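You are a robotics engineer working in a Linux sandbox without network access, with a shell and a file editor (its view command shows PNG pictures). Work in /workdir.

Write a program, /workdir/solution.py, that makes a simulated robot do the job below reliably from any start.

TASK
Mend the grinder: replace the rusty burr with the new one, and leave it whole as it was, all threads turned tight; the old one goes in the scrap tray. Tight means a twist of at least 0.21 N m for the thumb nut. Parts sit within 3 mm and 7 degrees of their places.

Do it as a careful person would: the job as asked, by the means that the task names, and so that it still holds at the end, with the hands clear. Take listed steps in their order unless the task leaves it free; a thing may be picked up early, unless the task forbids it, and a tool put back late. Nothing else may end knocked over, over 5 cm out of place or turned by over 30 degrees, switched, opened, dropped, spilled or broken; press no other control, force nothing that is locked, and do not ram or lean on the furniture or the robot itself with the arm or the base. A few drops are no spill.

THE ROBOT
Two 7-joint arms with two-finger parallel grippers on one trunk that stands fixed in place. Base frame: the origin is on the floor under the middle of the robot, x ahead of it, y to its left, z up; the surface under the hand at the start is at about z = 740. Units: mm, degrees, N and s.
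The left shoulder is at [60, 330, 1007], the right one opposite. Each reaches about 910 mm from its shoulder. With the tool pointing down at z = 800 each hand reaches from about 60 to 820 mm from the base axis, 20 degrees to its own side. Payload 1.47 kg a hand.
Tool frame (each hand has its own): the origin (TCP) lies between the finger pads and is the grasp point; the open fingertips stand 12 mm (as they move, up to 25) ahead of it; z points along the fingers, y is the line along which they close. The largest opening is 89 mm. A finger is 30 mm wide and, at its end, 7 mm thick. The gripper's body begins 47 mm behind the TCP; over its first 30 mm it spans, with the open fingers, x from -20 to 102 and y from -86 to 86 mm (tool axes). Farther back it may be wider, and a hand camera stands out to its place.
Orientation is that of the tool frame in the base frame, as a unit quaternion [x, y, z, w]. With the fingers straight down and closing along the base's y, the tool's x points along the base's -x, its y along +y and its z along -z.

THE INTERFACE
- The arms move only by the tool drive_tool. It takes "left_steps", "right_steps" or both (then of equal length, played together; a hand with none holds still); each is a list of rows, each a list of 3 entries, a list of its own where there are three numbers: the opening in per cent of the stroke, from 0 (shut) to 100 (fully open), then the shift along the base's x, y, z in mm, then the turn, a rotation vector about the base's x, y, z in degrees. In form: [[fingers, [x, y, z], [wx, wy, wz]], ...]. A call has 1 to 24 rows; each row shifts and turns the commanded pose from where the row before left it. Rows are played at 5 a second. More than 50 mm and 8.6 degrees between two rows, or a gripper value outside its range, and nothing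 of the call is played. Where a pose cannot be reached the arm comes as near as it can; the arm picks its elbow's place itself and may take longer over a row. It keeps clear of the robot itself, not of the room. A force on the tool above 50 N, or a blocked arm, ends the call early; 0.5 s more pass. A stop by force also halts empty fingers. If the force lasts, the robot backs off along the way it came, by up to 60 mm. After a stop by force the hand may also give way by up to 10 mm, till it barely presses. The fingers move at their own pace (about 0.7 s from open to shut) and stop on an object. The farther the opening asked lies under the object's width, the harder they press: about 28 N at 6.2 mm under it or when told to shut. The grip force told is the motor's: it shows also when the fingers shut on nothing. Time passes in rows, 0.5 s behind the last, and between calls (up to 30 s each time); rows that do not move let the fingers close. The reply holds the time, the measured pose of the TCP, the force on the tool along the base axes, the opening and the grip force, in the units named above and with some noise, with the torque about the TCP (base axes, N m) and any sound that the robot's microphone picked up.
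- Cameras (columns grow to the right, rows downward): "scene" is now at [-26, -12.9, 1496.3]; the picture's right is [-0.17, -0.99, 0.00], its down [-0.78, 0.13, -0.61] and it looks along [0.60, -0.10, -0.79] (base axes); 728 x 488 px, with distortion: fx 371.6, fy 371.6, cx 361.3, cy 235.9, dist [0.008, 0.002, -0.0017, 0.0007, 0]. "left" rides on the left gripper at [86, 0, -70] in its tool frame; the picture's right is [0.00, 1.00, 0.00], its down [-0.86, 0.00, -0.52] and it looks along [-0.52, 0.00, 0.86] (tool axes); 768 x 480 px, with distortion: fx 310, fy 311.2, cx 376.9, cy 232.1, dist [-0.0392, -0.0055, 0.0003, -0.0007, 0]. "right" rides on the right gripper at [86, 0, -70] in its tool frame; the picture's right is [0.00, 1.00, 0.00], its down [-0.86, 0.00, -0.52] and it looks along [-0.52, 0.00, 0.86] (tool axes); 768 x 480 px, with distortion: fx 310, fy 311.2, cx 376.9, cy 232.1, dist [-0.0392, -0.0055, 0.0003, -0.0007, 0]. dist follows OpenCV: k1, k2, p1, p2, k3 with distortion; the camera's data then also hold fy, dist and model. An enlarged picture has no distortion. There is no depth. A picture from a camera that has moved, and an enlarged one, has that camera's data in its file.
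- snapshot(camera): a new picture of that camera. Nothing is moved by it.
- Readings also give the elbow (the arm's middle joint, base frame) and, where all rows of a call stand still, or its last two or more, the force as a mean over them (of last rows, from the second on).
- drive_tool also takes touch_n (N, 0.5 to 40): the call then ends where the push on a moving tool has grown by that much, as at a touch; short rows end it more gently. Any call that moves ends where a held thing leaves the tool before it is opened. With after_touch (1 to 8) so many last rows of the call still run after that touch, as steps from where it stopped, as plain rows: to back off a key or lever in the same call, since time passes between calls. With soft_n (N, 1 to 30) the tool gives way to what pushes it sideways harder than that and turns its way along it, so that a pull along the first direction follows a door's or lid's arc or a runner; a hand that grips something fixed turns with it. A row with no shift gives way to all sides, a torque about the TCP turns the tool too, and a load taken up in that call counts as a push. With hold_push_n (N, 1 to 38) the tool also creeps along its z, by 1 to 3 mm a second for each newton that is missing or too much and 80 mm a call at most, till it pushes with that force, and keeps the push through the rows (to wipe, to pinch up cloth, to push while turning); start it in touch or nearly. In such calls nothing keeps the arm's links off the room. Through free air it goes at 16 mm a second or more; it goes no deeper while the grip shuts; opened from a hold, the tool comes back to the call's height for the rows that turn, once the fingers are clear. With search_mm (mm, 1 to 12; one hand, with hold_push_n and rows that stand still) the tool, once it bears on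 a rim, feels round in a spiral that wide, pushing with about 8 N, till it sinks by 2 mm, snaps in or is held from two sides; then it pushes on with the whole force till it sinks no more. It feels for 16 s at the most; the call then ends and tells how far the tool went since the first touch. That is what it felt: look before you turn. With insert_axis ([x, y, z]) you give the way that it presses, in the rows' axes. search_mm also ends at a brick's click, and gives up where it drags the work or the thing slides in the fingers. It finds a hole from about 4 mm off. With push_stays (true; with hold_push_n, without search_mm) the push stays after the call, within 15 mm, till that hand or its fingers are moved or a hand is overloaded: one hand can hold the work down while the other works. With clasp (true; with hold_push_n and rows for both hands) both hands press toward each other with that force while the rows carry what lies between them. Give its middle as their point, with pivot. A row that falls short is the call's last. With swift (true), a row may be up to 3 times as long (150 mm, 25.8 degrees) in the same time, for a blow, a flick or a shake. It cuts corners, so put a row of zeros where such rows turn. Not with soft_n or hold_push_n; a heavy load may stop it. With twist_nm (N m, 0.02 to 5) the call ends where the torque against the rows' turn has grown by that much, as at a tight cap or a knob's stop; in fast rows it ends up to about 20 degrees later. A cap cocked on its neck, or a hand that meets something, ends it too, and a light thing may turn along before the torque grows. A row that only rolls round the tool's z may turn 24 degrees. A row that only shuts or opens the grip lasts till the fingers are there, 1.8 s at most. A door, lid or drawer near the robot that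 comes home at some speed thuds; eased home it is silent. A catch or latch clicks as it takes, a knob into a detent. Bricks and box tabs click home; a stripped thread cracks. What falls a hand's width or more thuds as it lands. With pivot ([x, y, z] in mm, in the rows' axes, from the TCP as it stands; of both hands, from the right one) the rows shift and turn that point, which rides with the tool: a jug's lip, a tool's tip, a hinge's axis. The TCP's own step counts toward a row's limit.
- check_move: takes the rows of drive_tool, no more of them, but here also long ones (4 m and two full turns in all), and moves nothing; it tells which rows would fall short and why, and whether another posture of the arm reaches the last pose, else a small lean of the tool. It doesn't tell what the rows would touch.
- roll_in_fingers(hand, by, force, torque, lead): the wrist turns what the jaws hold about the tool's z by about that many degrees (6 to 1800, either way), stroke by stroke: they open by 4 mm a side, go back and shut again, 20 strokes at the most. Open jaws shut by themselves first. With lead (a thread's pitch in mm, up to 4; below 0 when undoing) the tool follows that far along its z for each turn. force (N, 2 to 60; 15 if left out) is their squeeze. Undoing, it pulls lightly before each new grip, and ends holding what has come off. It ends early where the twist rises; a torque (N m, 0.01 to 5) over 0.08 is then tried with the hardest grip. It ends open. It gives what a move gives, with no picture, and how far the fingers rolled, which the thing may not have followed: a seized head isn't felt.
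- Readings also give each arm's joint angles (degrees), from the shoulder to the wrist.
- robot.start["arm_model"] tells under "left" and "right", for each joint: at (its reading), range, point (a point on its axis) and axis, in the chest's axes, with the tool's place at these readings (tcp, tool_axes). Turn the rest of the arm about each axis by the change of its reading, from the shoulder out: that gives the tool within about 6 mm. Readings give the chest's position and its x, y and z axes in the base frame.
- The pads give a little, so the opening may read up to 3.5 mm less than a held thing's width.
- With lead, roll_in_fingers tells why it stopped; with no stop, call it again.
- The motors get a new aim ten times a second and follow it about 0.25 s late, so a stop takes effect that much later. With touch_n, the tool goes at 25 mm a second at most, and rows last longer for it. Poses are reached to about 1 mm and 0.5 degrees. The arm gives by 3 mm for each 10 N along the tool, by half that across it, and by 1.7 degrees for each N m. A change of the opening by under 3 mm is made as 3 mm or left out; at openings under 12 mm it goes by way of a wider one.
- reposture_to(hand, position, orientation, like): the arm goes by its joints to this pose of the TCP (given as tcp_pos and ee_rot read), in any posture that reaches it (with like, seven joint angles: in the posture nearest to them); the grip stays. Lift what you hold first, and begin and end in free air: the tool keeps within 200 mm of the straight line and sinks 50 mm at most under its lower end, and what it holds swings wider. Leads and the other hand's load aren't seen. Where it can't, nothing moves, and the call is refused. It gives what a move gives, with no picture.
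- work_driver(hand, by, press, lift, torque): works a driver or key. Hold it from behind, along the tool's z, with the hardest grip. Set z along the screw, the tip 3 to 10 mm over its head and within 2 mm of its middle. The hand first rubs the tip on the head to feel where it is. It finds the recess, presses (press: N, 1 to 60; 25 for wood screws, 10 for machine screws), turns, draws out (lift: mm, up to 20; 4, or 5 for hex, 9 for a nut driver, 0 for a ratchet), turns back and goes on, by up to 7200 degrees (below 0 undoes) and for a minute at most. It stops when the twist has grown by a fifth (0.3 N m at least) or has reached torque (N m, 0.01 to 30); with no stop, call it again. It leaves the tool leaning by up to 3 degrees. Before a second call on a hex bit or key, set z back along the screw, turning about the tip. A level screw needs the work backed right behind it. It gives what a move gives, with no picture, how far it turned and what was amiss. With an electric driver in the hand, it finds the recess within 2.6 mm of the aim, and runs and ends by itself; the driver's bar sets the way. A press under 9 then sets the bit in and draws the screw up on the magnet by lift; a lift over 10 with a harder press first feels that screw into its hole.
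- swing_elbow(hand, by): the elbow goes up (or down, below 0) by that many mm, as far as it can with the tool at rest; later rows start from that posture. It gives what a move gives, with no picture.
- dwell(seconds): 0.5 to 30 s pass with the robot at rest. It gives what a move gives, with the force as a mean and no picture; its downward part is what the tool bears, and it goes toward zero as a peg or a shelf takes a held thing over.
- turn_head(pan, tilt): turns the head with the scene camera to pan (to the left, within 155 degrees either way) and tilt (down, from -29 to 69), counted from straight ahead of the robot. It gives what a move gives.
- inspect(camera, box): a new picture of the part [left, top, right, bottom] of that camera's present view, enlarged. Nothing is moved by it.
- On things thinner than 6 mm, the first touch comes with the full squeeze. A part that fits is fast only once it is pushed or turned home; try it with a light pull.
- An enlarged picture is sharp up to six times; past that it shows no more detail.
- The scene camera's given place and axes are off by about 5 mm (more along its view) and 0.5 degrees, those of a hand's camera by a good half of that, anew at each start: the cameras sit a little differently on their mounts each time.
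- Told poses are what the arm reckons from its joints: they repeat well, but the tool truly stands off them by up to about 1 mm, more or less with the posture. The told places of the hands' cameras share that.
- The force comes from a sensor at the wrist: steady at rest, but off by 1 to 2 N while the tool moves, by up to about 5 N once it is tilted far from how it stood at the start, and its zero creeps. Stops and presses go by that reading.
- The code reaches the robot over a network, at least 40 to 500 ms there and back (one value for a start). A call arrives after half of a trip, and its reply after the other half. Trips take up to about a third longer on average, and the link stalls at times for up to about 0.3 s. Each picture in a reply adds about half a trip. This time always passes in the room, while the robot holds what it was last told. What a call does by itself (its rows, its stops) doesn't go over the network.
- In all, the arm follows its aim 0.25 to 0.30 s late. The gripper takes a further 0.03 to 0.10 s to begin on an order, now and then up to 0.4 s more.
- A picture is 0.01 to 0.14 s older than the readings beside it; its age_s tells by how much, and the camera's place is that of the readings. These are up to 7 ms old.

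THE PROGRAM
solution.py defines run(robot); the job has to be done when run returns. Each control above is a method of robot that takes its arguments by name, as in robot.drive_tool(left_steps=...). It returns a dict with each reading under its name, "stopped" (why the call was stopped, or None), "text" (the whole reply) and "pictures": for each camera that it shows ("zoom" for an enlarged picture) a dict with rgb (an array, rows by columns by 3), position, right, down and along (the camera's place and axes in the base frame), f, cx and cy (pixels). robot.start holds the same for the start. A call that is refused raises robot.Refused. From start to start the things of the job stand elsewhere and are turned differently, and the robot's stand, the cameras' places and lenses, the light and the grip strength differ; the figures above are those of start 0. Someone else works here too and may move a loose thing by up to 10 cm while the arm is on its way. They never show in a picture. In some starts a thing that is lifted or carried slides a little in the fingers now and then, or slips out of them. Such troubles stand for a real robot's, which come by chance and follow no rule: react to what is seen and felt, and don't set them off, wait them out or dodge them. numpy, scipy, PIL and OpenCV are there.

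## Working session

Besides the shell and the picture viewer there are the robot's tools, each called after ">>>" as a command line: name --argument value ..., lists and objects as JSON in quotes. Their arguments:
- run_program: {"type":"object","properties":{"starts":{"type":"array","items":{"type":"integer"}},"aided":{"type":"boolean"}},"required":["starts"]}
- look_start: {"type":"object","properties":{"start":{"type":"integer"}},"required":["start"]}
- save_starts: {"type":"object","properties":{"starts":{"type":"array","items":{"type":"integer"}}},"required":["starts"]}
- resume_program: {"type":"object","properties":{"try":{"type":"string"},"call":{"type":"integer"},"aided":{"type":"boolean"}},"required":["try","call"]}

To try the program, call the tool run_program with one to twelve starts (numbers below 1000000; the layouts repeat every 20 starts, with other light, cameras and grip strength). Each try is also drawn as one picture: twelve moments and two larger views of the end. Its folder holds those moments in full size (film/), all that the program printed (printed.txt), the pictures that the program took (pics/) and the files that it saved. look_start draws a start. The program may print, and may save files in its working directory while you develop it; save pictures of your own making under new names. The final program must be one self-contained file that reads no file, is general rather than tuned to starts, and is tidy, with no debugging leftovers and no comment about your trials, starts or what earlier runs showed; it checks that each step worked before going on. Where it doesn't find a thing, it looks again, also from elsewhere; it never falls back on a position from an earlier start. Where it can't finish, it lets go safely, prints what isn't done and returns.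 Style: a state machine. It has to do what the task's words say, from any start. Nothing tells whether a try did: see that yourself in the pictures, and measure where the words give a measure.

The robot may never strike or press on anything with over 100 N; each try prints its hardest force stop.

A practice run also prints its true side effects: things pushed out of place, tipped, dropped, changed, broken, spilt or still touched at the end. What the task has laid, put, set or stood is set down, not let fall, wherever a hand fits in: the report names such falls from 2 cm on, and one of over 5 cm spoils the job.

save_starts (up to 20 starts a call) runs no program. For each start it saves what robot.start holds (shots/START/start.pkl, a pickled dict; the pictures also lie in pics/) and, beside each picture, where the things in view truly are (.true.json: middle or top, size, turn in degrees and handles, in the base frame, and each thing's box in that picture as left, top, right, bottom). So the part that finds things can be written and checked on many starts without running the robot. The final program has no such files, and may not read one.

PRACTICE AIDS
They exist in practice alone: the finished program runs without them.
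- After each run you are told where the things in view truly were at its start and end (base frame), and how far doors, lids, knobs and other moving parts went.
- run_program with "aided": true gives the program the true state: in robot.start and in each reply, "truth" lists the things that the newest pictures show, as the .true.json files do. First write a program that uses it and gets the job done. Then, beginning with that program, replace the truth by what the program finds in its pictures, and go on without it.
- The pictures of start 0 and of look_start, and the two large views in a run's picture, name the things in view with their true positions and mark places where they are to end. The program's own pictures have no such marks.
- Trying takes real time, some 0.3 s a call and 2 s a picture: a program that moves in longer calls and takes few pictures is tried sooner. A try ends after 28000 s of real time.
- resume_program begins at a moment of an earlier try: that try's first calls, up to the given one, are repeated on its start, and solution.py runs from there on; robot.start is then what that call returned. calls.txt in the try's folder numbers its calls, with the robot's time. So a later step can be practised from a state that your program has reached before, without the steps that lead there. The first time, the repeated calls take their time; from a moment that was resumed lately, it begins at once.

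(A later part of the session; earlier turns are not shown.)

```bash
cd /workdir; ls; ls src dev; wc -l src/*.py solution.py; grep -n "swing" src/*.py; grep -n "def regrip_nut" -A40 src/g_job.py
```

```text
dev
pics
runs
shots
solution.py
src
start0
dev:
aided.py
base.py
build.sh
cases.py
cover.py
dims.py
dims2.py
dims3.py
drops.py
hook.py
hop.sh
hopdrops.py
lib.py
mont.py
offset.py
rep.py
resume.py
short.py
sub.py
t_scene.py
tools.py
tumbles.pkl
verbose.py

src:
0_head.py
a_geometry.py
b_models.py
b_zhand.py
c_vision.py
d_arm.py
e_plan.py
f_world.py
g_job.py
    17 src/0_head.py
   229 src/a_geometry.py
   205 src/b_models.py
    73 src/b_zhand.py
   376 src/c_vision.py
   160 src/d_arm.py
   127 src/e_plan.py
    87 src/f_world.py
   630 src/g_job.py
  1920 solution.py
  3824 total
src/a_geometry.py:34:def swing(a, b):
src/b_zhand.py:8:ELBOW_ROOM = 330.0  # with the wrist nearer to the shoulder than this, the elbow swings back behind the robot
src/b_zhand.py:64:    """Grasps from any side round a part as it lies; it swings into line as the fingers shut."""
374:    def regrip_nut(self, way):
375-        """Lets go of the nut, winds the wrist back for a stroke that way (+1 undoes) and grips again."""
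376-        arm, nut, bench = self.arm, self.part, self.bench
377-        width = self.plan.grasp.width
378-        arm.open(width + SLACK)
379-        nut.pose = self.source()
380-        spin = 135 * arm.side - way * STROKE / 2
381-        spin += wrap(nut.pose.yaw + 15 - spin, 30)
382-        tool = Pose(nut.pose.t + (3.5 + fingertip(width)) * Z, attitude(spin))
383-        rolled = Pose(tool.t, attitude(arm.spin(arm.aim.R)))
384-        if not arm.aim.near(rolled, 0.5, 0.5):
385-            arm.glide(rolled, 3, 3)
386-        arm.glide(tool, degrees=22)
387-        self.idle_twist = arm.read("torque")[2]
388-        return self.clasp()
389-
390-    def turn_nut(self, by, pace, **guards):
391-        """One stroke that follows the thread; tells whether a guard ended it early."""
392-        arm, nut = self.arm, self.part
393-        spin = arm.spin(arm.aim.R)
394-        stopped = arm.glide(Pose(arm.aim.t + PITCH * by / 360 * Z, attitude(spin + by)), degrees=pace, **guards)
395-        turned = arm.spin(arm.aim.R) - spin
396-        height = max(nut.pose.t[2] + PITCH * turned / 360, self.bench.on_axis(nut.seat)[2])
397-        nut.pose = upright(at_height(nut.pose.t, height), nut.pose.yaw + turned)
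398-        return stopped
399-
400-    def feel_height(self):
401-        """Touches the top of the nut with shut fingers, which tells the height of the table."""
402-        arm, bench = self.arm, self.bench
403-        top = Pose(bench.on_axis(STUD_TOP + fingertip(0)), arm.aim.R)
404-        arm.open(0)
405-        arm.glide(top.shifted(22 * Z), 15)
406-        if not arm.glide(top.shifted(-12 * Z), 1.5, touch_n=3):
407-            raise Failed("the top of the grinder was not felt")
408-        rise = arm.pose.t[2] - top.t[2]
409-        arm.rise(30)
410-        for thing in (bench.grinder, *bench.parts):
411-            thing.pose = thing.pose and thing.pose.shifted(rise * Z)
412-        bench.level = bench.grinder.pose.t[2]
413-        arm.camera.mount.correction = arm.camera.mount.correction.shifted(-rise * arm.camera.full.told.R[:, 2])
414-
```

```bash
cd /workdir; cat src/0_head.py src/a_geometry.py src/b_models.py src/b_zhand.py
```

```text
"""Mend the grinder: swap the rusty burr for the new one and put everything back, tight."""

from collections import namedtuple
from contextlib import suppress
from copy import copy
from functools import cache, cached_property
from itertools import islice, product

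import cv2
import numpy as np
from scipy.spatial import ConvexHull
from scipy.spatial.transform import Rotation, Slerp

ROOM = np.array([[150.0, -750.0], [1100.0, 750.0]])  # the corners of the floor plan that is mapped
WORKPLACE = np.array([560.0, 0.0])  # the middle of what both hands can reach
TABLE = 740.0  # its height, until it has been felt
ROOM_CORNERS = np.array([[x, y, TABLE] for x, y in product(*ROOM.T)])
# ----------------------------------------------------------------------------- geometry

X, Y, Z = np.eye(3)


def unit(v):
    return v / np.maximum(np.linalg.norm(v, axis=-1, keepdims=True), 1e-9)


def wrap(angle, period=360.0):
    return (angle + period / 2) % period - period / 2


def turn(axis, degrees):
    return Rotation.from_rotvec(np.asarray(axis, float) * degrees, degrees=True).as_matrix()


def rotvec(matrix):
    return Rotation.from_matrix(matrix).as_rotvec(degrees=True)


def heading(v):
    return np.degrees(np.arctan2(v[1], v[0]))


def bearing(degrees):
    return turn(Z, degrees)[:, 0]


def angle_between(a, b):
    return np.degrees(np.arccos(np.clip(unit(a) @ unit(b), -1, 1)))


def swing(a, b):
    """The shortest rotation that takes direction a to direction b."""
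    return turn(unit(np.cross(a, b)), angle_between(a, b))


def at_height(p, z):
    return np.array([p[0], p[1], z], float)


def apart(a, b):
    """Distance in the plane of the table."""
    return float(np.hypot(a[0] - b[0], a[1] - b[1]))


class Pose:
    """A rigid placement: rotation R and origin t."""

    def __init__(self, t=(0, 0, 0), R=np.eye(3)):
        self.t, self.R = np.array(t, float), np.array(R, float)

    def __matmul__(self, other):
        return Pose(self.R @ other.t + self.t, self.R @ other.R)

    def __call__(self, points):
        return np.asarray(points, float) @ self.R.T + self.t

    def inverse(self):
        return Pose(-self.R.T @ self.t, self.R.T)

    def shifted(self, by):
        return Pose(self.t + by, self.R)

    def nudged(self, step, about):
        """Shifted by step[:3] and turned by step[3:] (radians) about a point."""
        R = Rotation.from_rotvec(step[3:]).as_matrix()
        return Pose(R @ (self.t - about) + about + step[:3], R @ self.R)

    def distance(self, other):
        """In mm and in degrees."""
        return float(np.linalg.norm(self.t - other.t)), float(np.linalg.norm(rotvec(self.R @ other.R.T)))

    def near(self, other, mm, degrees):
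        shift, angle = self.distance(other)
        return shift < mm and angle < degrees

    @property
    def axis(self):
        return self.R[:, 2]

    @property
    def tilt(self):
        return angle_between(self.axis, Z)

    @property
    def yaw(self):
        return heading(self.R[:, 0])


def upright(p, yaw=0.0):
    return Pose(p, turn(Z, yaw))


def at_level(pose, z):
    return Pose(at_height(pose.t, z), pose.R)


class Shape:
    """A rigid thing: the edges that show in pictures, its convex solids and its surface."""

    def __init__(self, spacing=1.5):
        self.spacing = spacing
        self.points, self.tangents = np.zeros((0, 3)), np.zeros((0, 3))
        self.surface = np.zeros((0, 3))
        self.cones, self.solids = [], []

    def line(self, a, b):
        a, b = np.array(a, float), np.array(b, float)
        n = max(1, round(np.linalg.norm(b - a) / self.spacing))
        self.points = np.vstack([self.points, a + np.outer((np.arange(n) + 0.5) / n, b - a)])
        self.tangents = np.vstack([self.tangents, np.tile(unit(b - a), (n, 1))])

    def loop(self, corners):
        for a, b in zip(corners, np.roll(corners, -1, axis=0)):
            self.line(a, b)

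    def circle(self, r, z, x=0.0):
        n = max(16, round(2 * np.pi * r / self.spacing))
        self.loop(polygon(r / np.cos(np.pi / n), z, n) + x * X)

    def solid(self, lower, upper, hollow=False):
        """The convex body between two like rings of corners."""
        planes = ConvexHull(np.vstack([lower, upper])).equations
        self.solids.append((np.unique(planes.round(4), axis=0), hollow))
        step = 2 * self.spacing
        patches = [(lower, upper)]
        if not hollow:
            patches += [(ring, np.tile(ring.mean(0), (len(ring), 1))) for ring in (lower, upper)]
        for a, b in patches:
            rungs = int(np.linalg.norm(b - a, axis=1).max() / step) + 2
            for ring in np.linspace(a, b, rungs):
                ahead = np.roll(ring, -1, axis=0)
                n = int(np.linalg.norm(ahead - ring, axis=1).max() / step) + 1
                self.surface = np.vstack([self.surface, *np.linspace(ring, ahead, n, endpoint=False)])

    def lathe(self, profile, x=0.0, hollow=False, outline=True):
        """A body of revolution through the (radius, height) pairs of its profile."""
        for (r0, z0), (r1, z1) in zip(profile, profile[1:]):
            self.solid(polygon(r0, z0, 20) + x * X, polygon(r1, z1, 20) + x * X, hollow)
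            if outline:
                self.cones.append((x * X + z0 * Z, r0, z1 - z0, r1))

    def box(self, low, high, outline=True):
        (x0, y0, z0), (x1, y1, z1) = low, high
        lower, upper = (np.array([[x0, y0, z], [x1, y0, z], [x1, y1, z], [x0, y1, z]], float) for z in (z0, z1))
        self.solid(lower, upper)
        if outline:
            self.loop(lower)
            self.loop(upper)

    def add(self, other, pose):
        """Takes in another shape that stands upright at a pose."""
        self.points = np.vstack([self.points, pose(other.points)])
        self.tangents = np.vstack([self.tangents, other.tangents @ pose.R.T])
        self.surface = np.vstack([self.surface, pose(other.surface)])
        self.cones += [(pose(foot), *rest) for foot, *rest in other.cones]
        for planes, hollow in other.solids:
            normals = planes[:, :3] @ pose.R.T
            self.solids.append((np.c_[normals, planes[:, 3] - normals @ pose.t], hollow))

    @cached_property
    def middle(self):
        return (self.surface.min(0) + self.surface.max(0)) / 2

    @cached_property
    def radius(self):
        return float(np.linalg.norm(self.surface - self.middle, axis=1).max())

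    @cached_property
    def sparse(self):
        """Some hundreds of the surface's points, evenly spread."""
        _, first = np.unique(np.round(self.surface / (self.radius / 8)), axis=0, return_index=True)
        return self.surface[first]

    def outline(self, eye):
        """Edge points and tangents that are not hidden by the shape itself, seen from eye."""
        points, tangents = [self.points], [self.tangents]
        for foot, r0, height, r1 in self.cones:
            e = eye - foot
            reach = (r0 + (r1 - r0) * e[2] / height) / max(np.hypot(e[0], e[1]), 1e-6)
            if abs(reach) < 1:
                n = max(1, round(np.hypot(r1 - r0, height) / self.spacing))
                for side in (-1, 1):
                    angle = np.arctan2(e[1], e[0]) + side * np.arccos(reach)
                    out = np.array([np.cos(angle), np.sin(angle), 0])
                    along = (r1 - r0) * out + height * Z
                    points.append(foot + r0 * out + np.outer((np.arange(n) + 0.5) / n, along))
                    tangents.append(np.tile(unit(along), (n, 1)))
        points, tangents = np.vstack(points), np.vstack(tangents)
        seen = ~self.hides(points, eye)
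        return points[seen], tangents[seen]

    def holds(self, points, margin):
        """Whether any of the points lies in the shape or within a margin of it."""
        return any(((points @ planes[:, :3].T + planes[:, 3]).max(1) < margin).any() for planes, _ in self.solids)

    def hides(self, points, eye):
        """Which points lie behind the shape, seen from eye (all in the shape's frame).

        Hollow solids are open at the top, so they don't hide what lies in them.
        """
        covered, walled, within = np.zeros((3, len(points)), bool)
        for planes, hollow in self.solids:
            room = -planes[:, 3] - points @ planes[:, :3].T - 0.12
            rate = (eye - points) @ planes[:, :3].T
            t = room / np.where(np.abs(rate) < 1e-9, 1e-9, rate)
            enter = np.maximum(np.where(rate < -1e-9, t, 0).max(1), 0)
            crossed = enter < np.where(rate >= -1e-9, t, 1).min(1)
            if hollow:
                walled |= crossed
                within |= room.min(1) > -1
            else:
                covered |= crossed
        return covered | (walled & ~within)


def polygon(r, z, n, phase=0.0):
    angles = np.radians(phase) + np.arange(n) * 2 * np.pi / n
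    return np.stack([r * np.cos(angles), r * np.sin(angles), np.full(n, float(z))], axis=1)


def square(side, z):
    return polygon(side / np.sqrt(2), z, 4, 45)


def disc(radius):
    return cv2.getStructuringElement(cv2.MORPH_ELLIPSE, (2 * radius + 1, 2 * radius + 1))
# ----------------------------------------------------------------------------- the things

# Sizes in mm. Each thing has its origin in the middle of its underside and z along its axis.
HOUSING_TOP, HOPPER_TOP, STUD_TOP, BORE, PITCH = 77.5, 115.9, 171.0, 10.8, 1.25
FUNNEL = np.array([(19.8, HOUSING_TOP), (26.6, 102), (50.8, 112.3), (51.7, HOPPER_TOP)])  # radius, height
TRAY_INSIDE, TRAY_FLOOR = np.array([62.0, 47.0]), 4.0


def hopper_shape():
    shape = Shape(1.5)
    for wall in (0, 4.2):
        profile = FUNNEL + [wall, 0]
        shape.lathe(profile, hollow=True, outline=False)
        shape.circle(*profile[-1])
    return shape


def shaft_shape():
    shape = Shape(1.0)
    shape.box((-5, -5, 80), (5, 5, 153), outline=False)
    shape.lathe([(4, 153), (4, STUD_TOP)], outline=False)
    return shape


def housing_shape():
    shape = Shape(2.0)
    for half, low, high, edge in ((61, 0, 8, 4), (55, 8, 70, None), (60, 70, HOUSING_TOP, 75.5)):
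        shape.box((-half, -half, low), (half, half, high), outline=False)
        if edge:
            shape.loop(square(2 * half, edge))
    shape.box((-13, -85, 0), (13, 85, 10), outline=False)  # the clamps
    shape.box((-77, -10, 12), (-55, 10, 34), outline=False)  # the drawer's knob
    shape.add(HOPPER, Pose())
    shape.add(SHAFT, Pose())
    return shape


def burr_shape(rim, tooth):
    shape = Shape(1.0)
    shape.lathe([(12.7, 0), (rim - tooth - 0.1, 22), (12, 28)], outline=False)
    shape.lathe([(12, 28), (12, 56)])
    shape.cones.append((np.zeros(3), 13.6, 22, rim + 0.7 * tooth))
    for r, z in ((13.4, 0), (12, 28), (12, 56)):
        shape.circle(r, z)
    for z in (0, 56):
        shape.loop(square(BORE, z))
    teeth = rim + tooth * np.cos(np.radians(16 * (np.arange(96) * 3.75 - 4.45)))
    shape.loop(polygon(1, 0, 96) * teeth[:, None] + 22 * Z)
    shape.surface = np.vstack([shape.surface, polygon(rim + tooth, 22, 64)])
    return shape


def crank_shape():
    shape = Shape(1.0)
    shape.lathe([(13, 0), (13, 20)])
    shape.box((10, -6, 0.3), (83, 6, 6))
    shape.lathe([(7, 6), (11, 16), (11.9, 34), (8, 42)], x=75.8)
    shape.circle(8, 42, x=75.8)
    for z in (0, 20):
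        shape.circle(13, z)
        shape.loop(square(BORE, z))
    return shape


def nut_shape():
    shape = Shape(1.0)
    rings = [polygon(14.9, z, 12) for z in (4.8, 15)]
    shape.solid(*rings)
    shape.cones.append((4.8 * Z, 14.7, 10.2, 14.7))
    shape.lathe([(9.6, 0), (9.6, 4.8)])
    for ring in rings + [polygon(9.9, z, 12) for z in (0, 4.7)]:
        shape.loop(ring)
    for r, z in ((5.4, 0), (4.4, 15)):
        shape.circle(r, z)
    return shape


def tray_shape():
    shape = Shape(2.0)
    corners = np.array([[1, 1], [-1, 1], [-1, -1], [1, -1]])
    arcs = polygon(10, 0, 16, 11.25) + np.repeat(np.c_[corners * (TRAY_INSIDE - 7), [0] * 4], 4, axis=0)
    shape.solid(arcs, arcs + 22 * Z, hollow=True)
    shape.solid(arcs, arcs + TRAY_FLOOR * Z)
    return shape


def leaflet_shape():
    """A sheet that leans back along x on its stand."""
    shape = Shape(4.0)
    sheet = np.array([[0, -210, 0], [0, 210, 0], [135, 210, 265], [135, -210, 265]], float)
    shape.solid(sheet, sheet * [0, 1, 0] + [193, 0, 0] + sheet * [0, 0, 1])
    shape.loop(sheet)
    return shape


HOPPER, SHAFT = hopper_shape(), shaft_shape()
HOUSING = housing_shape()


class Thing:
    """Something in the room: its shape, the ways it can lie and where it was last seen.

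    It counts as seen where its outline scores over sure, and as worth a closer look over likely.
    """

    def __init__(self, name, shape, period, lying=(), paint=None, sure=0.35):
        self.name, self.shape, self.period, self.paint = name, shape, period, paint
        self.sure, self.likely = sure, 0.7 * sure
        self.rests = [np.eye(3), *lying]
        self.pose = None

    @property
    def middle(self):
        return self.pose(self.shape.middle)

    @property
    def bottom(self):
        return self.pose(self.shape.surface)[:, 2].min()

    def laid(self, R, point):
        """The pose turned by R that has its middle over a point and its lowest part level with it."""
        middle = R @ self.shape.middle
        return Pose(point - [middle[0], middle[1], (self.shape.surface @ R[2]).min()], R)

    def lyings(self, rest, point):
        """Its poses over a point in one of its ways to lie, at all headings."""
        period = self.period if abs(rest[2, 2]) > 0.99 else 360
        count = int(np.ceil(np.radians(period) * self.shape.radius / 3.5))
        return [self.laid(turn(Z, yaw) @ rest, point) for yaw in np.arange(count) * period / count]

    def restings(self):
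        """Its ways to lie at all headings; a round thing that is tilted keeps its roll about its axis."""
        x, y, z = self.pose.R[2]
        rolls = (0,) if self.period == 360 else (0, 60, 120) if abs(z) > 0.95 else (heading([-x, y]) // 30 * 30,)
        return [turn(Z, yaw) @ rest @ turn(Z, roll) for rest in self.rests
                for yaw, roll in product(range(0, 360, 30), rolls if abs(rest[2, 2]) < 0.95 else (0,))]

    def turned(self, angles):
        """Its pose, turned about its own axis by each of the angles."""
        return [self.pose @ Pose(R=turn(Z, angle)) for angle in angles]

    def tumbles(self, step=22):
        """Orientations of every kind, about step degrees apart."""
        rolls = np.arange(0, 360, step) if self.period == 360 else (0,)
        for tilt in np.linspace(0, 180, 180 // step + 1):
            count = max(1, round(360 * np.sin(np.radians(tilt)) / step))
            for yaw, roll in product(np.arange(count) * 360 / count, rolls):
                yield turn(Z, yaw) @ turn(Y, tilt) @ turn(Z, roll)


LANDMARK = Thing("hopper", HOPPER, 360)  # what the cameras are trued on


class Part(Thing):
    """A part of the grinder: where the fingers can take it and how high it sits on the shaft."""

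    def __init__(self, name, shape, period, lying, paint, sure, sites, seat):
        super().__init__(name, shape, period, lying, paint, sure)
        self.grasps, self.balance, self.seat = list(grasps_at(sites)), sites[-1].middle, seat
        self.lost_at = None

    def lose(self, place):
        self.pose, self.lost_at = None, place


Site = namedtuple("Site", "middle width closings")  # closings: frames whose y is the line of the pinch


def crosswise(step, first=0):
    return [turn(Z, angle) for angle in range(first, 360, step)]


def make_parts():
    """The thumb nut, the crank, the rusty burr and the new burr."""
    endwise = [turn(X, 90), turn(X, -90)]
    nut = [Site(z * Z, width, crosswise(30, 15)) for z, width in ((10, 29), (8.5, 29), (3.2, 19))]
    nut += [Site(7.5 * Z, 15, endwise)]
    crank = [Site(13.5 * Z, 26, crosswise(30)), Site(27 * Z + 75.8 * X, 24, crosswise(30)), Site(10 * Z, 20, endwise)]
    burr = [Site(45 * Z, 24, crosswise(15)), Site(22 * Z, 50, crosswise(45)), Site(28 * Z, 56, endwise)]
    fallen = [turn(Y, tilt) @ turn(Z, 15) for tilt in (62, 112, 180)]
    return (Part("thumb nut", nut_shape(), 30, [turn(Y, 90) @ turn(Z, 15), turn(Y, 180)], is_brass, 0.55, nut, 156),
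            Part("crank", crank_shape(), 360, [turn(X, 90), turn(X, -90)], is_black, 0.47, crank, 136),
            Part("rusty burr", burr_shape(25.1, 0.35), 90, fallen, is_rust, 0.45, burr, 80),
            Part("new burr", burr_shape(24.3, 1.2), 90, fallen, is_grey, 0.55, burr, 80))


# Paints: tests on hue (degrees), saturation and brightness (0 to 1).
def is_brass(hue, saturation, value):
    return (hue > 33) & (hue < 68) & (saturation > 0.5)


def is_black(hue, saturation, value):
    return value < 0.3


def is_rust(hue, saturation, value):
    return (hue > 9) & (hue < 33) & (saturation > 0.5)


def is_red(hue, saturation, value):
    return ((hue < 33) | (hue > 335)) & (saturation > 0.4)


def is_grey(hue, saturation, value):
    return (saturation < 0.35) & (value > 0.2)
# ----------------------------------------------------------------------------- the gripper

DOWN = turn(Y, 180)
FULL_GAP, SLACK = 88.8, 16.0  # the widest opening, and how much wider than a part the fingers open

WRIST_BACK, WRIST_ASIDE = 247.0, 76.0  # where the wrist joint lies from the TCP
ARM_LENGTH = 645.0  # from the shoulder to the wrist joint, at most
ELBOW_ROOM = 330.0  # with the wrist nearer to the shoulder than this, the elbow swings back behind the robot

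# A square grasp comes along the part's axis; give is how much narrower the part may turn out.
Grasp = namedtuple("Grasp", "tool width cost square give", defaults=(False, 4))


def attitude(spin):
    """The tool pointing down; at spin 0 its camera is on the robot's side."""
    return turn(Z, spin) @ DOWN


def fingertip(gap):
    """How far the fingertips stand ahead of the TCP."""
    return float(np.interp(gap, (0, 24, 40, 53, FULL_GAP), (25, 25.7, 24.4, 22.6, 12.6)))


@cache
def hand_shape(gap):
    """The gripper with its camera and wrist, in the tool's frame."""
    shape, tip = Shape(2.5), fingertip(gap)
    for half, thick, back, front in ((15, 7.5, tip - 18, tip), (15, 16, tip - 55, tip - 18), (12, 38, -55, tip - 50)):
        shape.box((-half, gap / 2, back), (half, gap / 2 + thick, front), outline=False)
        shape.box((-half, -gap / 2 - thick, back), (half, -gap / 2, front), outline=False)
    shape.box((-22, -70, -85), (22, 70, -47), outline=False)
    return shape


@cache
def hand_cloud(gap):
    """Points on the gripper, its camera and the wrist."""
    rest = Shape(6.0)
    for low, high in (((-46, -58, -190), (46, 58, -74)), ((-55, -55, -300), (55, 55, -190)),
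                      ((68, -18, -90), (104, 18, -50)), ((30, -8, -135), (80, 8, -80))):
        rest.box(low, high, outline=False)
    return np.vstack([hand_shape(gap).surface, rest.surface])


HAND_CORNERS = hand_cloud(29)[ConvexHull(hand_cloud(29)).vertices]


def grasps_at(sites):
    """Tool poses, in a part's frame, whose fingers close across one of its sites.

    The site lies at some depth from the pads' tips, and may lie aside of their middle line.
    """
    for rank, site in enumerate(sites):
        for closing, pitch in product(site.closings, range(-180, 180, 15)):
            R = closing @ turn(Y, pitch) @ DOWN
            askew = 0.3 * (pitch != 0) + 0.1 * (np.abs(closing[:, 1]).max() < 0.99)
            for aside, depth in product((0, -6, 6, -11.5, 11.5), (10, 6.5, 3, 0)):
                tool = Pose(site.middle - R @ [aside, 0, fingertip(site.width) - depth], R)
                cost = 2 * rank + (aside / 7) ** 2 + ((10 - depth) / 6) ** 2 + askew
                yield Grasp(tool, site.width, cost, square=pitch == aside == rank == 0)


def rough_grasps(part):
    """Grasps from any side round a part as it lies; it swings into line as the fingers shut."""
    middle, points = part.pose(part.balance), part.pose(part.shape.surface)
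    for spin, pitch, roll in product(range(0, 360, 15), range(-60, 61, 15), (0, -12, 12)):
        R = attitude(spin) @ turn(Y, pitch) @ turn(X, roll)
        x, y, _ = ((points - middle) @ R).T
        low, high = y[np.abs(x) < 18].min(), y[np.abs(x) < 18].max()
        width = 2 * int((high - low) / 2) + 2
        for depth in (8, 3) if width + SLACK < FULL_GAP else ():
            tool = Pose(middle + R @ [0, (low + high) / 2, depth - fingertip(width)], R)
            yield Grasp(part.pose.inverse() @ tool, width, (abs(roll) - depth) / 6 + width / 10, give=width - 13)
```

```bash
cd /workdir; cat src/c_vision.py src/d_arm.py
```

```text
# ----------------------------------------------------------------------------- vision

def colour_tensor(rgb, blur):
    """The structure tensor (xx, yy, xy) of a picture at a blur, and the level of its noise."""
    image = cv2.GaussianBlur(np.sqrt(rgb + 12), (0, 0), blur)
    gx, gy = (cv2.Sobel(image, cv2.CV_32F, *order, scale=blur / 8) for order in ((1, 0), (0, 1)))
    tensor = np.dstack([(gx * gx).sum(2), (gy * gy).sum(2), (gx * gy).sum(2)])
    floor = np.percentile(tensor[::4, ::4, 0] + tensor[::4, ::4, 1], 35)
    return tensor, 5 * float(floor) + 0.006


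class Mount:
    """The correction to a camera's told place and axes, in the camera's own frame."""

    def __init__(self, shift_mm, turn_deg):
        self.correction = Pose()
        self.spread = np.r_[[shift_mm] * 3, [np.radians(turn_deg)] * 3]


class View:
    """An undistorted picture with its camera, and the things that may stand in the way."""

    def __init__(self, picture, mount, screens=()):
        self.rgb = np.asarray(picture["rgb"])[:, :, :3]
        self.f, self.centre = picture["f"], np.array([picture["cx"], picture["cy"]])
        axes = Rotation.from_matrix(np.array([picture[k] for k in ("right", "down", "along")]).T)
        self.told = Pose(picture["position"], axes.as_matrix()).inverse()
        self.mount, self.screens = mount, list(screens)
        self._slopes, self._grains = {}, {}

    @property
    def to_camera(self):
        return self.mount.correction @ self.told

    @property
    def eye(self):
        return self.to_camera.inverse().t

    def project(self, points):
        p = self.to_camera(points)
        return self.centre + self.f * p[..., :2] / np.maximum(p[..., 2:], 1.0)

    def scale(self, point):
        """Pixels to the millimetre at a point."""
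        return self.f / max(self.to_camera(point)[2], 1.0)

    def on_plane(self, pixels, z):
        """Where the rays through pixels meet the level z."""
        flat = (np.asarray(pixels, float) - self.centre) / self.f
        rays = np.concatenate([flat, np.ones_like(flat[..., :1])], axis=-1) @ self.to_camera.R
        return self.eye + rays * (z - self.eye[2]) / np.minimum(rays[..., 2:], -1e-6)

    def inside(self, pixels, margin=3):
        size = np.array(self.rgb.shape[1::-1])
        return np.all((pixels > margin) & (pixels < size - 1 - margin), axis=-1)

    def hidden(self, points):
        """Which points lie behind one of the screens."""
        eye, hidden = self.eye, np.zeros(len(points), bool)
        for shape, pose in self.screens:
            back = pose.inverse()
            local, viewpoint = back(points), back(eye)
            aside = np.linalg.norm(np.cross(unit(local - viewpoint), shape.middle - viewpoint), axis=1)
            suspect = ~hidden & (aside < shape.radius)
            if suspect.any():
                hidden[suspect] = shape.hides(local[suspect], viewpoint)
        return hidden

    def sees(self, points):
        """Which points are in the picture and in plain sight."""
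        seen = self.inside(self.project(points)) & (self.to_camera(points)[..., 2] > 20)
        seen[seen] = ~self.hidden(points[seen])
        return seen

    def colours(self, points):
        """Red, green and blue (0 to 1) where a list of points shows."""
        u, v = np.round(self.project(points)).astype(int).T
        return self.smooth[v.clip(0, len(self.rgb) - 1), u.clip(0, self.rgb.shape[1] - 1)]

    @cached_property
    def smooth(self):
        return cv2.GaussianBlur(self.rgb.astype(np.float32) / 255, (0, 0), 1.2)

    def slopes(self, blur):
        blur = 2 ** (round(2 * np.log2(max(blur, 1.0))) / 2)
        if blur not in self._slopes:
            self._slopes[blur] = colour_tensor(self.rgb.astype(np.float32), blur)
        return self._slopes[blur]

    def grain(self, shrink):
        """Edge directions (as doubled angles, longer where clearer) of the shrunk picture."""
        if shrink not in self._grains:
            small = cv2.resize(self.rgb.astype(np.float32), None, fx=shrink, fy=shrink,
                               interpolation=cv2.INTER_AREA if shrink < 1 else cv2.INTER_LINEAR)
            tensor, noise = colour_tensor(small, 1.0)
            xx, yy, xy = np.moveaxis(tensor, 2, 0)
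            self._grains[shrink] = np.dstack([xx - yy, 2 * xy]) / (xx + yy + 2 * noise)[..., None]
        return self._grains[shrink]

    def silhouette(self, shape, pose):
        """The shape's edge points, thinned where they pile up in the picture: places, pixels and normals."""
        points, tangents = shape.outline(pose.inverse()(self.eye))
        points, tangents = pose(points), tangents @ pose.R.T
        pixels, scale = self.project(points), self.scale(pose(shape.middle))
        along = self.project(points + 0.1 * tangents) - pixels
        kept = np.flatnonzero(np.linalg.norm(along, axis=1) > 0.02 * scale)
        cells = np.round(pixels[kept] / (shape.spacing * scale)) @ [1, 1e5]
        kept = kept[np.sort(np.unique(cells, return_index=True)[1])]
        return points[kept], pixels[kept], unit(along[kept])[:, ::-1] * [1, -1]

    def edges(self, shape, pose):
        """The part of the silhouette that is in view."""
        points, pixels, normals = self.silhouette(shape, pose)
        seen = self.sees(points)
        return points[seen], pixels[seen], normals[seen]

    def shows(self, shape, pose):
        """Whether enough of the shape is in view to judge by."""
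        return len(self.edges(shape, pose)[0]) > 0.4 * len(self.silhouette(shape, pose)[0])

    def template(self, shape, pose, shrink):
        """Cells of the shrunk picture, and the grain that the shape would give them."""
        _, pixels, normals = self.edges(shape, pose)
        every = len(pixels) // 160 + 1
        nx, ny = normals[::every].T
        return np.round((pixels[::every] + 0.5) * shrink - 0.5), every * np.c_[nx * nx - ny * ny, 2 * nx * ny]

    def probe(self, pixels, normals, reach, blur):
        """Along each normal, the offset of the likeliest edge within reach, and its clarity."""
        tensor, noise = self.slopes(blur)
        step = max(0.5, blur / 2)
        offsets = np.arange(-np.ceil(reach / step) - 1, np.ceil(reach / step) + 2) * step
        grid = (pixels[:, None] + offsets[:, None] * normals[:, None]).astype(np.float32)
        t = cv2.remap(tensor, grid, None, cv2.INTER_LINEAR)
        nx, ny = normals[:, :1], normals[:, 1:]
        across = np.maximum(t[..., 0] * nx * nx + t[..., 1] * ny * ny + 2 * t[..., 2] * nx * ny, 0)
        clarity = across / (across + 8 * np.maximum(t[..., 0] + t[..., 1] - across, 0) + noise)
        slope = np.sqrt(across)
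        before, here, after = slope[:, :-2], slope[:, 1:-1], slope[:, 2:]
        merit = (here >= before) * (here > after) * clarity[:, 1:-1] * np.exp(-(offsets[1:-1] / reach) ** 2)
        best = merit.argmax(1)
        a, b, c = (s[np.arange(len(best)), best] for s in (before, here, after))
        fine = np.clip((a - c) / np.minimum(2 * (a - 2 * b + c), -1e-9), -0.5, 0.5)
        found = merit.max(1) > 0
        return offsets[1:-1][best] + fine * step, found * clarity[np.arange(len(best)), best + 1]


class Stain(View):
    """A view reduced to where a paint shows: a shape suits it by covering that paint and nothing else."""

    def __init__(self, view, paint):
        vars(self).update(vars(view))
        self.marks = np.where(painted(paint, view.smooth), 1, -1).astype(np.float32)

    def grain(self, shrink):
        return cv2.resize(self.marks, None, fx=shrink, fy=shrink, interpolation=cv2.INTER_AREA)[..., None]

    def template(self, shape, pose, shrink):
        points = pose(shape.surface)
        cells = np.unique(np.round((self.project(points[self.sees(points)]) + 0.5) * shrink - 0.5), axis=0)
        return cells, np.ones((len(cells), 1))


def spread_of(shift, rise, tilt, yaw):
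    """How far a pose may be off: sideways and up in mm, in tilt and yaw in degrees."""
    return np.r_[shift, shift, rise, np.radians([tilt, tilt, yaw])]


def fit(shape, pose, views, spread, reaches=(3, 2, 1.2, 0.8, 0.5, 0.4), mount=None):
    """Slides a shape's outline onto the edges in the views; gives the pose and how well it fits.

    With mount, that camera's correction is estimated along with the pose.
    """
    spreads = np.r_[spread, mount.spread if mount else np.full(6, 1e-6)]
    moved = np.zeros(12)
    for reach in reaches:
        middle = pose(shape.middle)
        rows, errors, weights = [], [], []
        for view in views:
            points, pixels, normals = view.edges(shape, pose)
            if len(points) < 8:
                continue
            scale = view.scale(middle)
            offset, clarity = view.probe(pixels, normals, max(reach * scale, 1.5), 0.25 * reach * scale)
            p = view.to_camera(points)
            pull = np.c_[normals, -(normals * p[:, :2]).sum(1) / p[:, 2]] * view.f / p[:, 2:] / scale
            room = pull @ view.to_camera.R
            rows.append(np.c_[room, np.cross(points - middle, room), pull, np.cross(p, pull)])
            errors.append(offset / scale)
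            weights.append(clarity * shape.spacing / 6 * (min(scale, 3.0) / 3) ** 2)
        if not rows:
            return pose, 0.0
        rows, errors, weights = np.vstack(rows), np.concatenate(errors), np.concatenate(weights)
        step = np.zeros(12)
        for _ in range(4):
            w = weights / (1 + ((errors - rows @ step) / (0.4 * reach)) ** 2) ** 2 / (0.5 * reach + 0.1) ** 2
            normal = (rows.T * w) @ rows + np.diag(spreads ** -2)
            step = np.linalg.solve(normal, (rows.T * w) @ errors - moved / spreads ** 2)
        moved += step
        pose = pose.nudged(step[:6], middle)
        if mount:
            mount.correction = mount.correction.nudged(step[6:], np.zeros(3))
    return pose, agreement(shape, pose, views)


def agreement(shape, pose, views):
    """The share of the shape's outline that lies on edges in the views; less where little of it shows."""
    total, shown, whole = 0.0, 0, 1
    for view in views:
        _, pixels, normals = view.edges(shape, pose)
        if len(pixels):
            scale = view.scale(pose(shape.middle))
            slack = max(0.45 * shape.spacing * scale, 1.0)
            offset, clarity = view.probe(pixels, normals, 2 * slack, 0.2 * scale)
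            total += np.sum(clarity * np.exp(-0.5 * (offset / slack) ** 2))
        shown, whole = shown + len(pixels), max(whole, len(view.silhouette(shape, pose)[0]))
    return total / max(shown, 0.6 * whole)


def scan(shape, poses, views, shifts, cell):
    """Tries each pose at each of the shifts, in all views together; gives (pose, score), the best first."""
    middle = np.mean([pose(shape.middle) for pose in poses], axis=0)
    sums, counts = np.zeros((len(poses), len(shifts))), np.zeros(len(poses))
    for view in views:
        shrink = 2 ** min(round(-3 * np.log2(view.scale(middle) * cell)) / 3, 1)
        moves = np.round((view.project(middle + shifts) - view.project(middle)) * shrink).astype(int).clip(-99, 99)
        r = np.abs(moves).max()
        field = np.pad(view.grain(shrink), ((r + 1, r + 2), (r + 1, r + 2), (0, 0)))
        windows = np.lib.stride_tricks.sliding_window_view(field, (2 * r + 1, 2 * r + 1), axis=(0, 1))
        for k, pose in enumerate(poses):
            cells, wanted = view.template(shape, pose, shrink)
            u, v = cells.astype(int).T + 1
            sums[k] += np.tensordot(wanted.astype(np.float32), windows[v, u], 2)[r + moves[:, 1], r + moves[:, 0]]
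            counts[k] += np.linalg.norm(wanted, axis=1).sum()
    scores = sums.max(1) / np.sqrt(counts + 1)
    return [(poses[k].shifted(shifts[sums[k].argmax()]), scores[k])
            for k in np.argsort(-scores) if counts[k] > len(shape.points) / 12]


def painted(paint, colours):
    """Which of the colours are of a paint."""
    return paint(*cv2.cvtColor(colours.reshape(1, -1, 3), cv2.COLOR_RGB2HSV)[0].T).reshape(colours.shape[:-1])


def colour_match(thing, pose, views):
    """1 where the thing would show in its own colour at this pose, falling to 0 where not."""
    if thing.paint is None:
        return 1.0
    points = pose(thing.shape.sparse)
    colours = np.vstack([view.colours(points)[view.sees(points)] for view in views])
    return min(1.0, painted(thing.paint, colours).mean() / 0.3) if len(colours) else 0.0


def shortlist(thing, guesses, views, radius, rise, cell, keep):
    """The few poses, within a radius and a rise of the guesses, that suit the views best.

    The guesses come in groups, each for one place; cell is the grain of the search in mm.
    """
    level, up = (step * np.arange(-np.ceil(way / step), np.ceil(way / step) + 1)
                 for way, step in ((radius, 0.7 * cell), (rise, cell)))
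    shifts = np.stack(np.meshgrid(level, level, up), axis=-1).reshape(-1, 3)
    found = [(pose, score * colour_match(thing, pose, views))
             for group in guesses for pose, score in scan(thing.shape, group, views, shifts, cell)[:keep]]
    return [pose for pose, _ in sorted(found, key=lambda sighting: -sighting[1])[:keep]]


def match(thing, guesses, views, radius, cell, spread, keep=3):
    """The pose near one of the guesses that fits the views best, and its score from 0 to 1."""
    best = (None, 0.0)
    for pose in shortlist(thing, guesses, views, radius, 0, cell, keep):
        pose, score = fit(thing.shape, pose, views, spread, np.geomspace(2.5 * cell, 0.4 * thing.shape.spacing, 7))
        best = best_of([best, (pose, score * colour_match(thing, pose, views))])
    return best


def match_tumbled(thing, places, views, possible):
    """Like match, for a thing that lies near one of the places and may be turned any possible way."""
    size, middle = max(thing.shape.radius / 30, 1), Pose(thing.shape.middle)
    guesses = [[thing.laid(R, place) for R in thing.tumbles()] for place in places]
    poses = shortlist(thing, guesses, views, 15 * size, 10 * size, 2 * size, 10)
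    if thing.paint is is_brass:  # its inner edges are too faint to go by
        poses += shortlist(thing, guesses, [Stain(view, thing.paint) for view in views], 15, 10, 1.4, 6)
    poses += [pose @ middle @ Pose(R=turn(X, 180)) @ middle.inverse() for pose in poses[:4] + poses[10:12]]
    for step, cell in ((10, 1.3 * size), (5, 0.9 * size)):
        nudges = [middle @ Pose(R=turn(w, step)) @ middle.inverse() for w in product((0, -1, 1), repeat=3)]
        groups = [[pose @ nudge for nudge in nudges] for pose in poses]
        poses = [pose for group in groups for pose in shortlist(thing, [group], views, 3 * cell, 3 * cell, cell, 1)]
    found = [match(thing, [[pose]], views, 0, 0.8 * size, spread_of(3, 3, 6, 6)) for pose in poses]
    return best_of([(pose, score) for pose, score in found if pose and possible(thing, pose)])


def best_of(sightings):
    """The (pose, score) with the highest score."""
    return max(sightings, key=lambda sighting: sighting[1], default=(None, 0.0))


def evidence(thing, pose, score, view):
    """How much of the view's edges a pose explains, beyond what any outline meets by chance."""
    return len(view.edges(thing.shape, pose)[0]) * max(score - 0.3, 0) if pose else 0


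def calibrate_mount(views, grinder):
    """Finds the hopper in views from round it; what differs between them is the camera's error.

    Corrects the mount, and gives the grinder's place and how well all agrees.
    """
    mount, rows, places = views[0].mount, [], []
    mount.correction = Pose()
    for view in views:
        guesses = [grinder.shifted(height * Z) for height in range(-14, 15, 2)]
        pose, _ = match(LANDMARK, [guesses], [view], 40, 0.8, spread_of(3, 3, 0.1, 0.1), len(guesses))
        if not pose:
            return grinder, 0.0
        rows.append(np.c_[X, Y, view.told.R.T])
        places.append(pose.t - grinder.t)
    x, y, *error = np.linalg.lstsq(np.vstack(rows), np.concatenate(places))[0]
    mount.correction = Pose(error)
    return fit(HOPPER, grinder.shifted([x, y, 0]), views, spread_of(3, 0.1, 0.01, 0.01), (1.5, 1, 0.7, 0.5), mount)


def hopper_offset(view, grinder):
    """How far from the grinder's supposed place the view shows it."""
    view = copy(view)
    view.screens = [screen for screen in view.screens if screen[0] is not HOUSING]
    pose, score = match(LANDMARK, [[grinder]], [view], 5, 0.6, spread_of(2, 0.01, 0.01, 0.01))
    return at_height(pose.t - grinder.t, 0) if score > 0.4 and apart(pose.t, grinder.t) < 6 else np.zeros(3)


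class Chart:
    """A view laid out on a level: a grid of points, their colours, and which show bare table."""

    CELL = 3.0

    def __init__(self, view, level):
        x, y = np.meshgrid(*(np.arange(low, high, self.CELL) for low, high in ROOM.T), indexing="ij")
        points = np.dstack([x, y, np.full_like(x, level)])
        self.view, self.points = view, points
        self.seen = cv2.erode(view.sees(points).astype(np.uint8), disc(2)) > 0
        self.colours = view.colours(points.reshape(-1, 3)).reshape(points.shape)
        tint = self.colours / (self.colours.sum(2, keepdims=True) + 0.01)
        central = self.seen & (np.linalg.norm(points[..., :2] - WORKPLACE, axis=2) < 350)
        usual = np.median(tint[central], axis=0) if central.any() else np.ones(3)
        self.bare = self.seen & (np.linalg.norm(tint - usual, axis=2) < 0.07)

    def table_outline(self):
        """The corners of the table top, as far as it shows; None if it doesn't."""
        plain = cv2.morphologyEx(self.bare.astype(np.uint8), cv2.MORPH_OPEN, disc(16), borderValue=0) > 0
        return cv2.convexHull(self.points[plain][:, :2].astype(np.float32)) if plain.any() else None

    def patch(self, paint, half):
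        """The middle and the heading of a painted rectangle with these half sides, if there is one."""
        field = (self.seen * np.where(painted(paint, self.colours), 1, -1)).astype(np.float32)
        offsets = self.CELL * np.dstack(np.mgrid[-40:41, -40:41])
        found = []
        for yaw in range(0, 180, 3):
            beyond = (np.abs(offsets @ turn(Z, yaw)[:2, :2]) - half).max(2)
            kernel = np.select([beyond < 0, beyond < 20], [1.0, -1.0])
            scores = cv2.filter2D(field, -1, kernel / np.abs(kernel).sum())
            found.append((scores.max(), yaw, self.points.reshape(-1, 3)[scores.argmax()]))
        score, yaw, middle = max(found, key=lambda entry: entry[0])
        return upright(middle, yaw) if score > 0.45 else None

    def strays(self, paint, outline, least):
        """Places on the table where something of a paint lies, those on open table first."""
        top = np.zeros(self.seen.shape, np.uint8)
        cv2.fillConvexPoly(top, ((outline[:, 0] - ROOM[0]) / self.CELL)[:, ::-1].astype(np.int32), 1)
        odd = self.seen & ~self.bare & (cv2.erode(top, disc(5)) > 0) & painted(paint, self.colours)
        density = cv2.GaussianBlur(odd.astype(np.float32), (0, 0), 3)
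        density *= 0.3 + cv2.GaussianBlur((self.bare | odd).astype(np.float32), (0, 0), 12) ** 2
        for _ in range(3):
            row, column = np.unravel_index(density.argmax(), density.shape)
            if density[row, column] < least:
                return
            point = self.points[row, column]
            yield self.view.on_plane(self.view.project(point), point[2] + 12)
            cv2.circle(density, (int(column), int(row)), 15, 0.0, -1)
# ----------------------------------------------------------------------------- the robot

class Slipped(Exception):
    """The part has left the fingers."""


class Blocked(Exception):
    """An arm didn't get where it was sent."""


class Camera:
    """Takes enlarged pictures of places in the room."""

    def __init__(self, robot, name, mount, carrier=Pose):
        picture = robot.start["pictures"][name]
        self.robot, self.name, self.mount, self.carrier = robot, name, mount, carrier
        self.full = View(picture, mount)
        self.from_carrier = self.full.told @ carrier()

    def look(self, points, margin, screens):
        """A view that holds the points with a margin in mm round them."""
        self.full.told = self.from_carrier @ self.carrier().inverse()
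        size = np.array(self.full.rgb.shape[1::-1])
        pixels = self.full.project(points).clip(0, size)
        span = np.ptp(pixels, axis=0) + 2 * margin * self.full.scale(np.mean(points, axis=0))
        half = size / 2 * np.clip((span / size).max(), 1 / 6, 1)
        middle = np.clip((pixels.min(0) + pixels.max(0)) / 2, half, size - half)
        box = np.round(np.r_[middle - half, middle + half]).astype(int).tolist()
        return View(self.robot.inspect(camera=self.name, box=box)["pictures"]["zoom"], self.mount, screens)


class Arm:
    """One arm with its gripper and camera. Readings are shared between the arms."""

    def __init__(self, robot, readings, name, side):
        self.robot, self.readings, self.name, self.side = robot, readings, name, side
        self.shoulder = np.add(robot.start["arm_model"][name]["point"][1], readings["chest position"])
        self.rest = Pose((410, 400 * side, 1100), attitude(60 * side))
        self.aim, self.opening, self.loaded = self.pose, FULL_GAP, False
        self.camera = Camera(robot, name, Mount(3.5, 0.35), lambda: self.pose)

    def read(self, what):
        return np.array(self.readings[f"{self.name}_{what}"], float)

    @property
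    def pose(self):
        return Pose(self.read("tcp_pos"), Rotation.from_quat(self.read("ee_rot")).as_matrix())

    @property
    def gap(self):
        return float(self.read("finger_gap"))

    @property
    def twisted(self):
        """Whether the elbow has crept so far round that the shoulder's joints may run out."""
        joints = self.read("joint angles")
        return abs(joints[0]) > 120 or abs(joints[2]) > 65

    def spin(self, R):
        """The tool's turn about the vertical, within the wrist's range round its middle."""
        q = Rotation.from_matrix(R @ DOWN.T).as_quat()
        return wrap(np.degrees(2 * np.arctan2(q[..., 2], q[..., 3])) - 135 * self.side) + 135 * self.side

    def between(self, start, goal, least=2):
        """Poses from start to goal that turn the way round that the wrist can go, and skirt the shoulder."""
        spins = [self.spin(pose.R) for pose in (start, goal)]
        leans = [rotvec(pose.R @ attitude(spin).T) for pose, spin in zip((start, goal), spins)]
        way = np.linalg.norm(goal.t - start.t) + 2 * abs(spins[1] - spins[0]) + 3 * np.linalg.norm(leans[1] - leans[0])
        ends = [np.r_[pose.t, lean, spin] for pose, lean, spin in zip((start, goal), leans, spins)]
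        poses = [Pose(v[:3], turn(v[3:6], 1) @ attitude(v[6])) for v in np.linspace(*ends, int(way / 8) + least)]
        room = min(ELBOW_ROOM, apart(start.t, self.shoulder), apart(goal.t, self.shoulder))
        return [pose.shifted(max(room - apart(pose.t, self.shoulder), 0) * bearing(heading(pose.t - self.shoulder)))
                for pose in poses]

    def rows(self, poses, step, degrees):
        """The path through poses in even rows of at most step mm and so many degrees."""
        t, R = np.array([pose.t for pose in poses]), Rotation.from_matrix([pose.R for pose in poses])
        effort = np.maximum(np.linalg.norm(np.diff(t, axis=0), axis=1) / step,
                            np.degrees((R[1:] * R[:-1].inv()).magnitude()) / degrees)
        clock = np.r_[0, np.cumsum(effort + 1e-6)]
        ticks = np.linspace(0, clock[-1], max(int(np.ceil(clock[-1] - 0.01)), 1) + 1)
        t, R = np.array([np.interp(ticks, clock, column) for column in t.T]).T, Slerp(clock, R)(ticks)
        turns = (R[1:] * R[:-1].inv()).as_rotvec(degrees=True)
        percent = min(100.0, 100 * self.opening / FULL_GAP)
        return [[percent, shift.tolist(), w.tolist()] for shift, w in zip(np.diff(t, axis=0), turns)]

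    def reaches(self, poses):
        """Whether the arm could go through these poses from where it is."""
        path = [p for a, b in zip([self.aim] + poses, poses) for p in self.between(a, b)]
        for step in (40, 80, 160, 320):
            rows = self.rows(path, step, min(step / 2, 90))
            if len(rows) <= 24:
                break
        try:
            return "fall short" not in self.robot.check_move(**{f"{self.name}_steps": rows})["text"]
        except self.robot.Refused:
            return False

    def play(self, rows, **guards):
        """Plays rows; gives the reason why they were stopped, if they were."""
        stop = None
        while rows and not stop:
            reply = self.robot.drive_tool(**{f"{self.name}_steps": rows[:24]}, **guards)
            self.readings.update(reply)
            rows, stop = rows[24:], reply["stopped"]
            if self.loaded and (self.gap < 12 or "left the tool" in (stop or "")):
                self.aim, self.loaded = self.pose, False
                raise Slipped
        return stop

    def follow(self, poses, step=35.0, degrees=8.0, **guards):
        """Goes through the poses; tells whether one of the guards ended the move early."""
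        stop = self.play(self.rows([self.aim] + poses, step, degrees), **guards)
        astray = not self.pose.near(poses[-1], 2.5, 2) and np.linalg.norm(self.read("ft_force")) < 3
        self.aim = self.pose if stop or astray else poses[-1]
        if (stop and not guards) or not (stop or self.pose.near(poses[-1], 15, 8)):
            raise Blocked(f"the {self.name} arm was held up: {stop or 'out of reach'}")
        return bool(stop)

    def glide(self, goal, step=35.0, degrees=8.0, **guards):
        return self.follow(self.between(self.aim, goal)[1:], step, degrees, **guards)

    def rise(self, by, step=20.0, **guards):
        return self.glide(self.aim.shifted(by * Z), step, **guards)

    def settle(self, goal):
        """Goes to a pose near by and trims away what the arm misses it by."""
        self.glide(goal, 10, 4)
        for _ in range(2):
            if self.pose.near(goal, 0.8, 0.7):
                return
            self.aim = self.between(self.pose, goal, 4)[1]
            self.glide(goal, 0.5, 0.5)

    def untwist(self):
        """Goes by its joints to its place of rest, with the elbow over the line from shoulder to wrist."""
        self.readings.update(self.robot.reposture_to(
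            hand=self.name, position=self.rest.t.tolist(), like=[0, -20, 0, 110, 0, 90, -120],
            orientation=Rotation.from_matrix(self.rest.R).as_quat().tolist()))
        self.aim = self.pose

    def relax(self):
        """Takes the push off what the tool bears on."""
        self.glide(Pose(at_height(self.aim.t, self.pose.t[2]), self.aim.R), 3)

    def feel_for_hole(self, push):
        """Feels round with what bears on a rim until it sinks in, and pushes it home."""
        self.play(self.rows([self.aim] * 2, 1, 1), hold_push_n=push, search_mm=3, insert_axis=[0, 0, -1])
        self.aim = self.pose

    def open(self, gap):
        self.loaded = False
        self.opening = gap
        self.follow([self.aim])

    def grip(self, grasp):
        """Shuts the fingers; tells whether they hold something of the grasp's width."""
        self.open(0.0)
        self.loaded = -grasp.give < self.gap - grasp.width < 5
        return self.loaded
```

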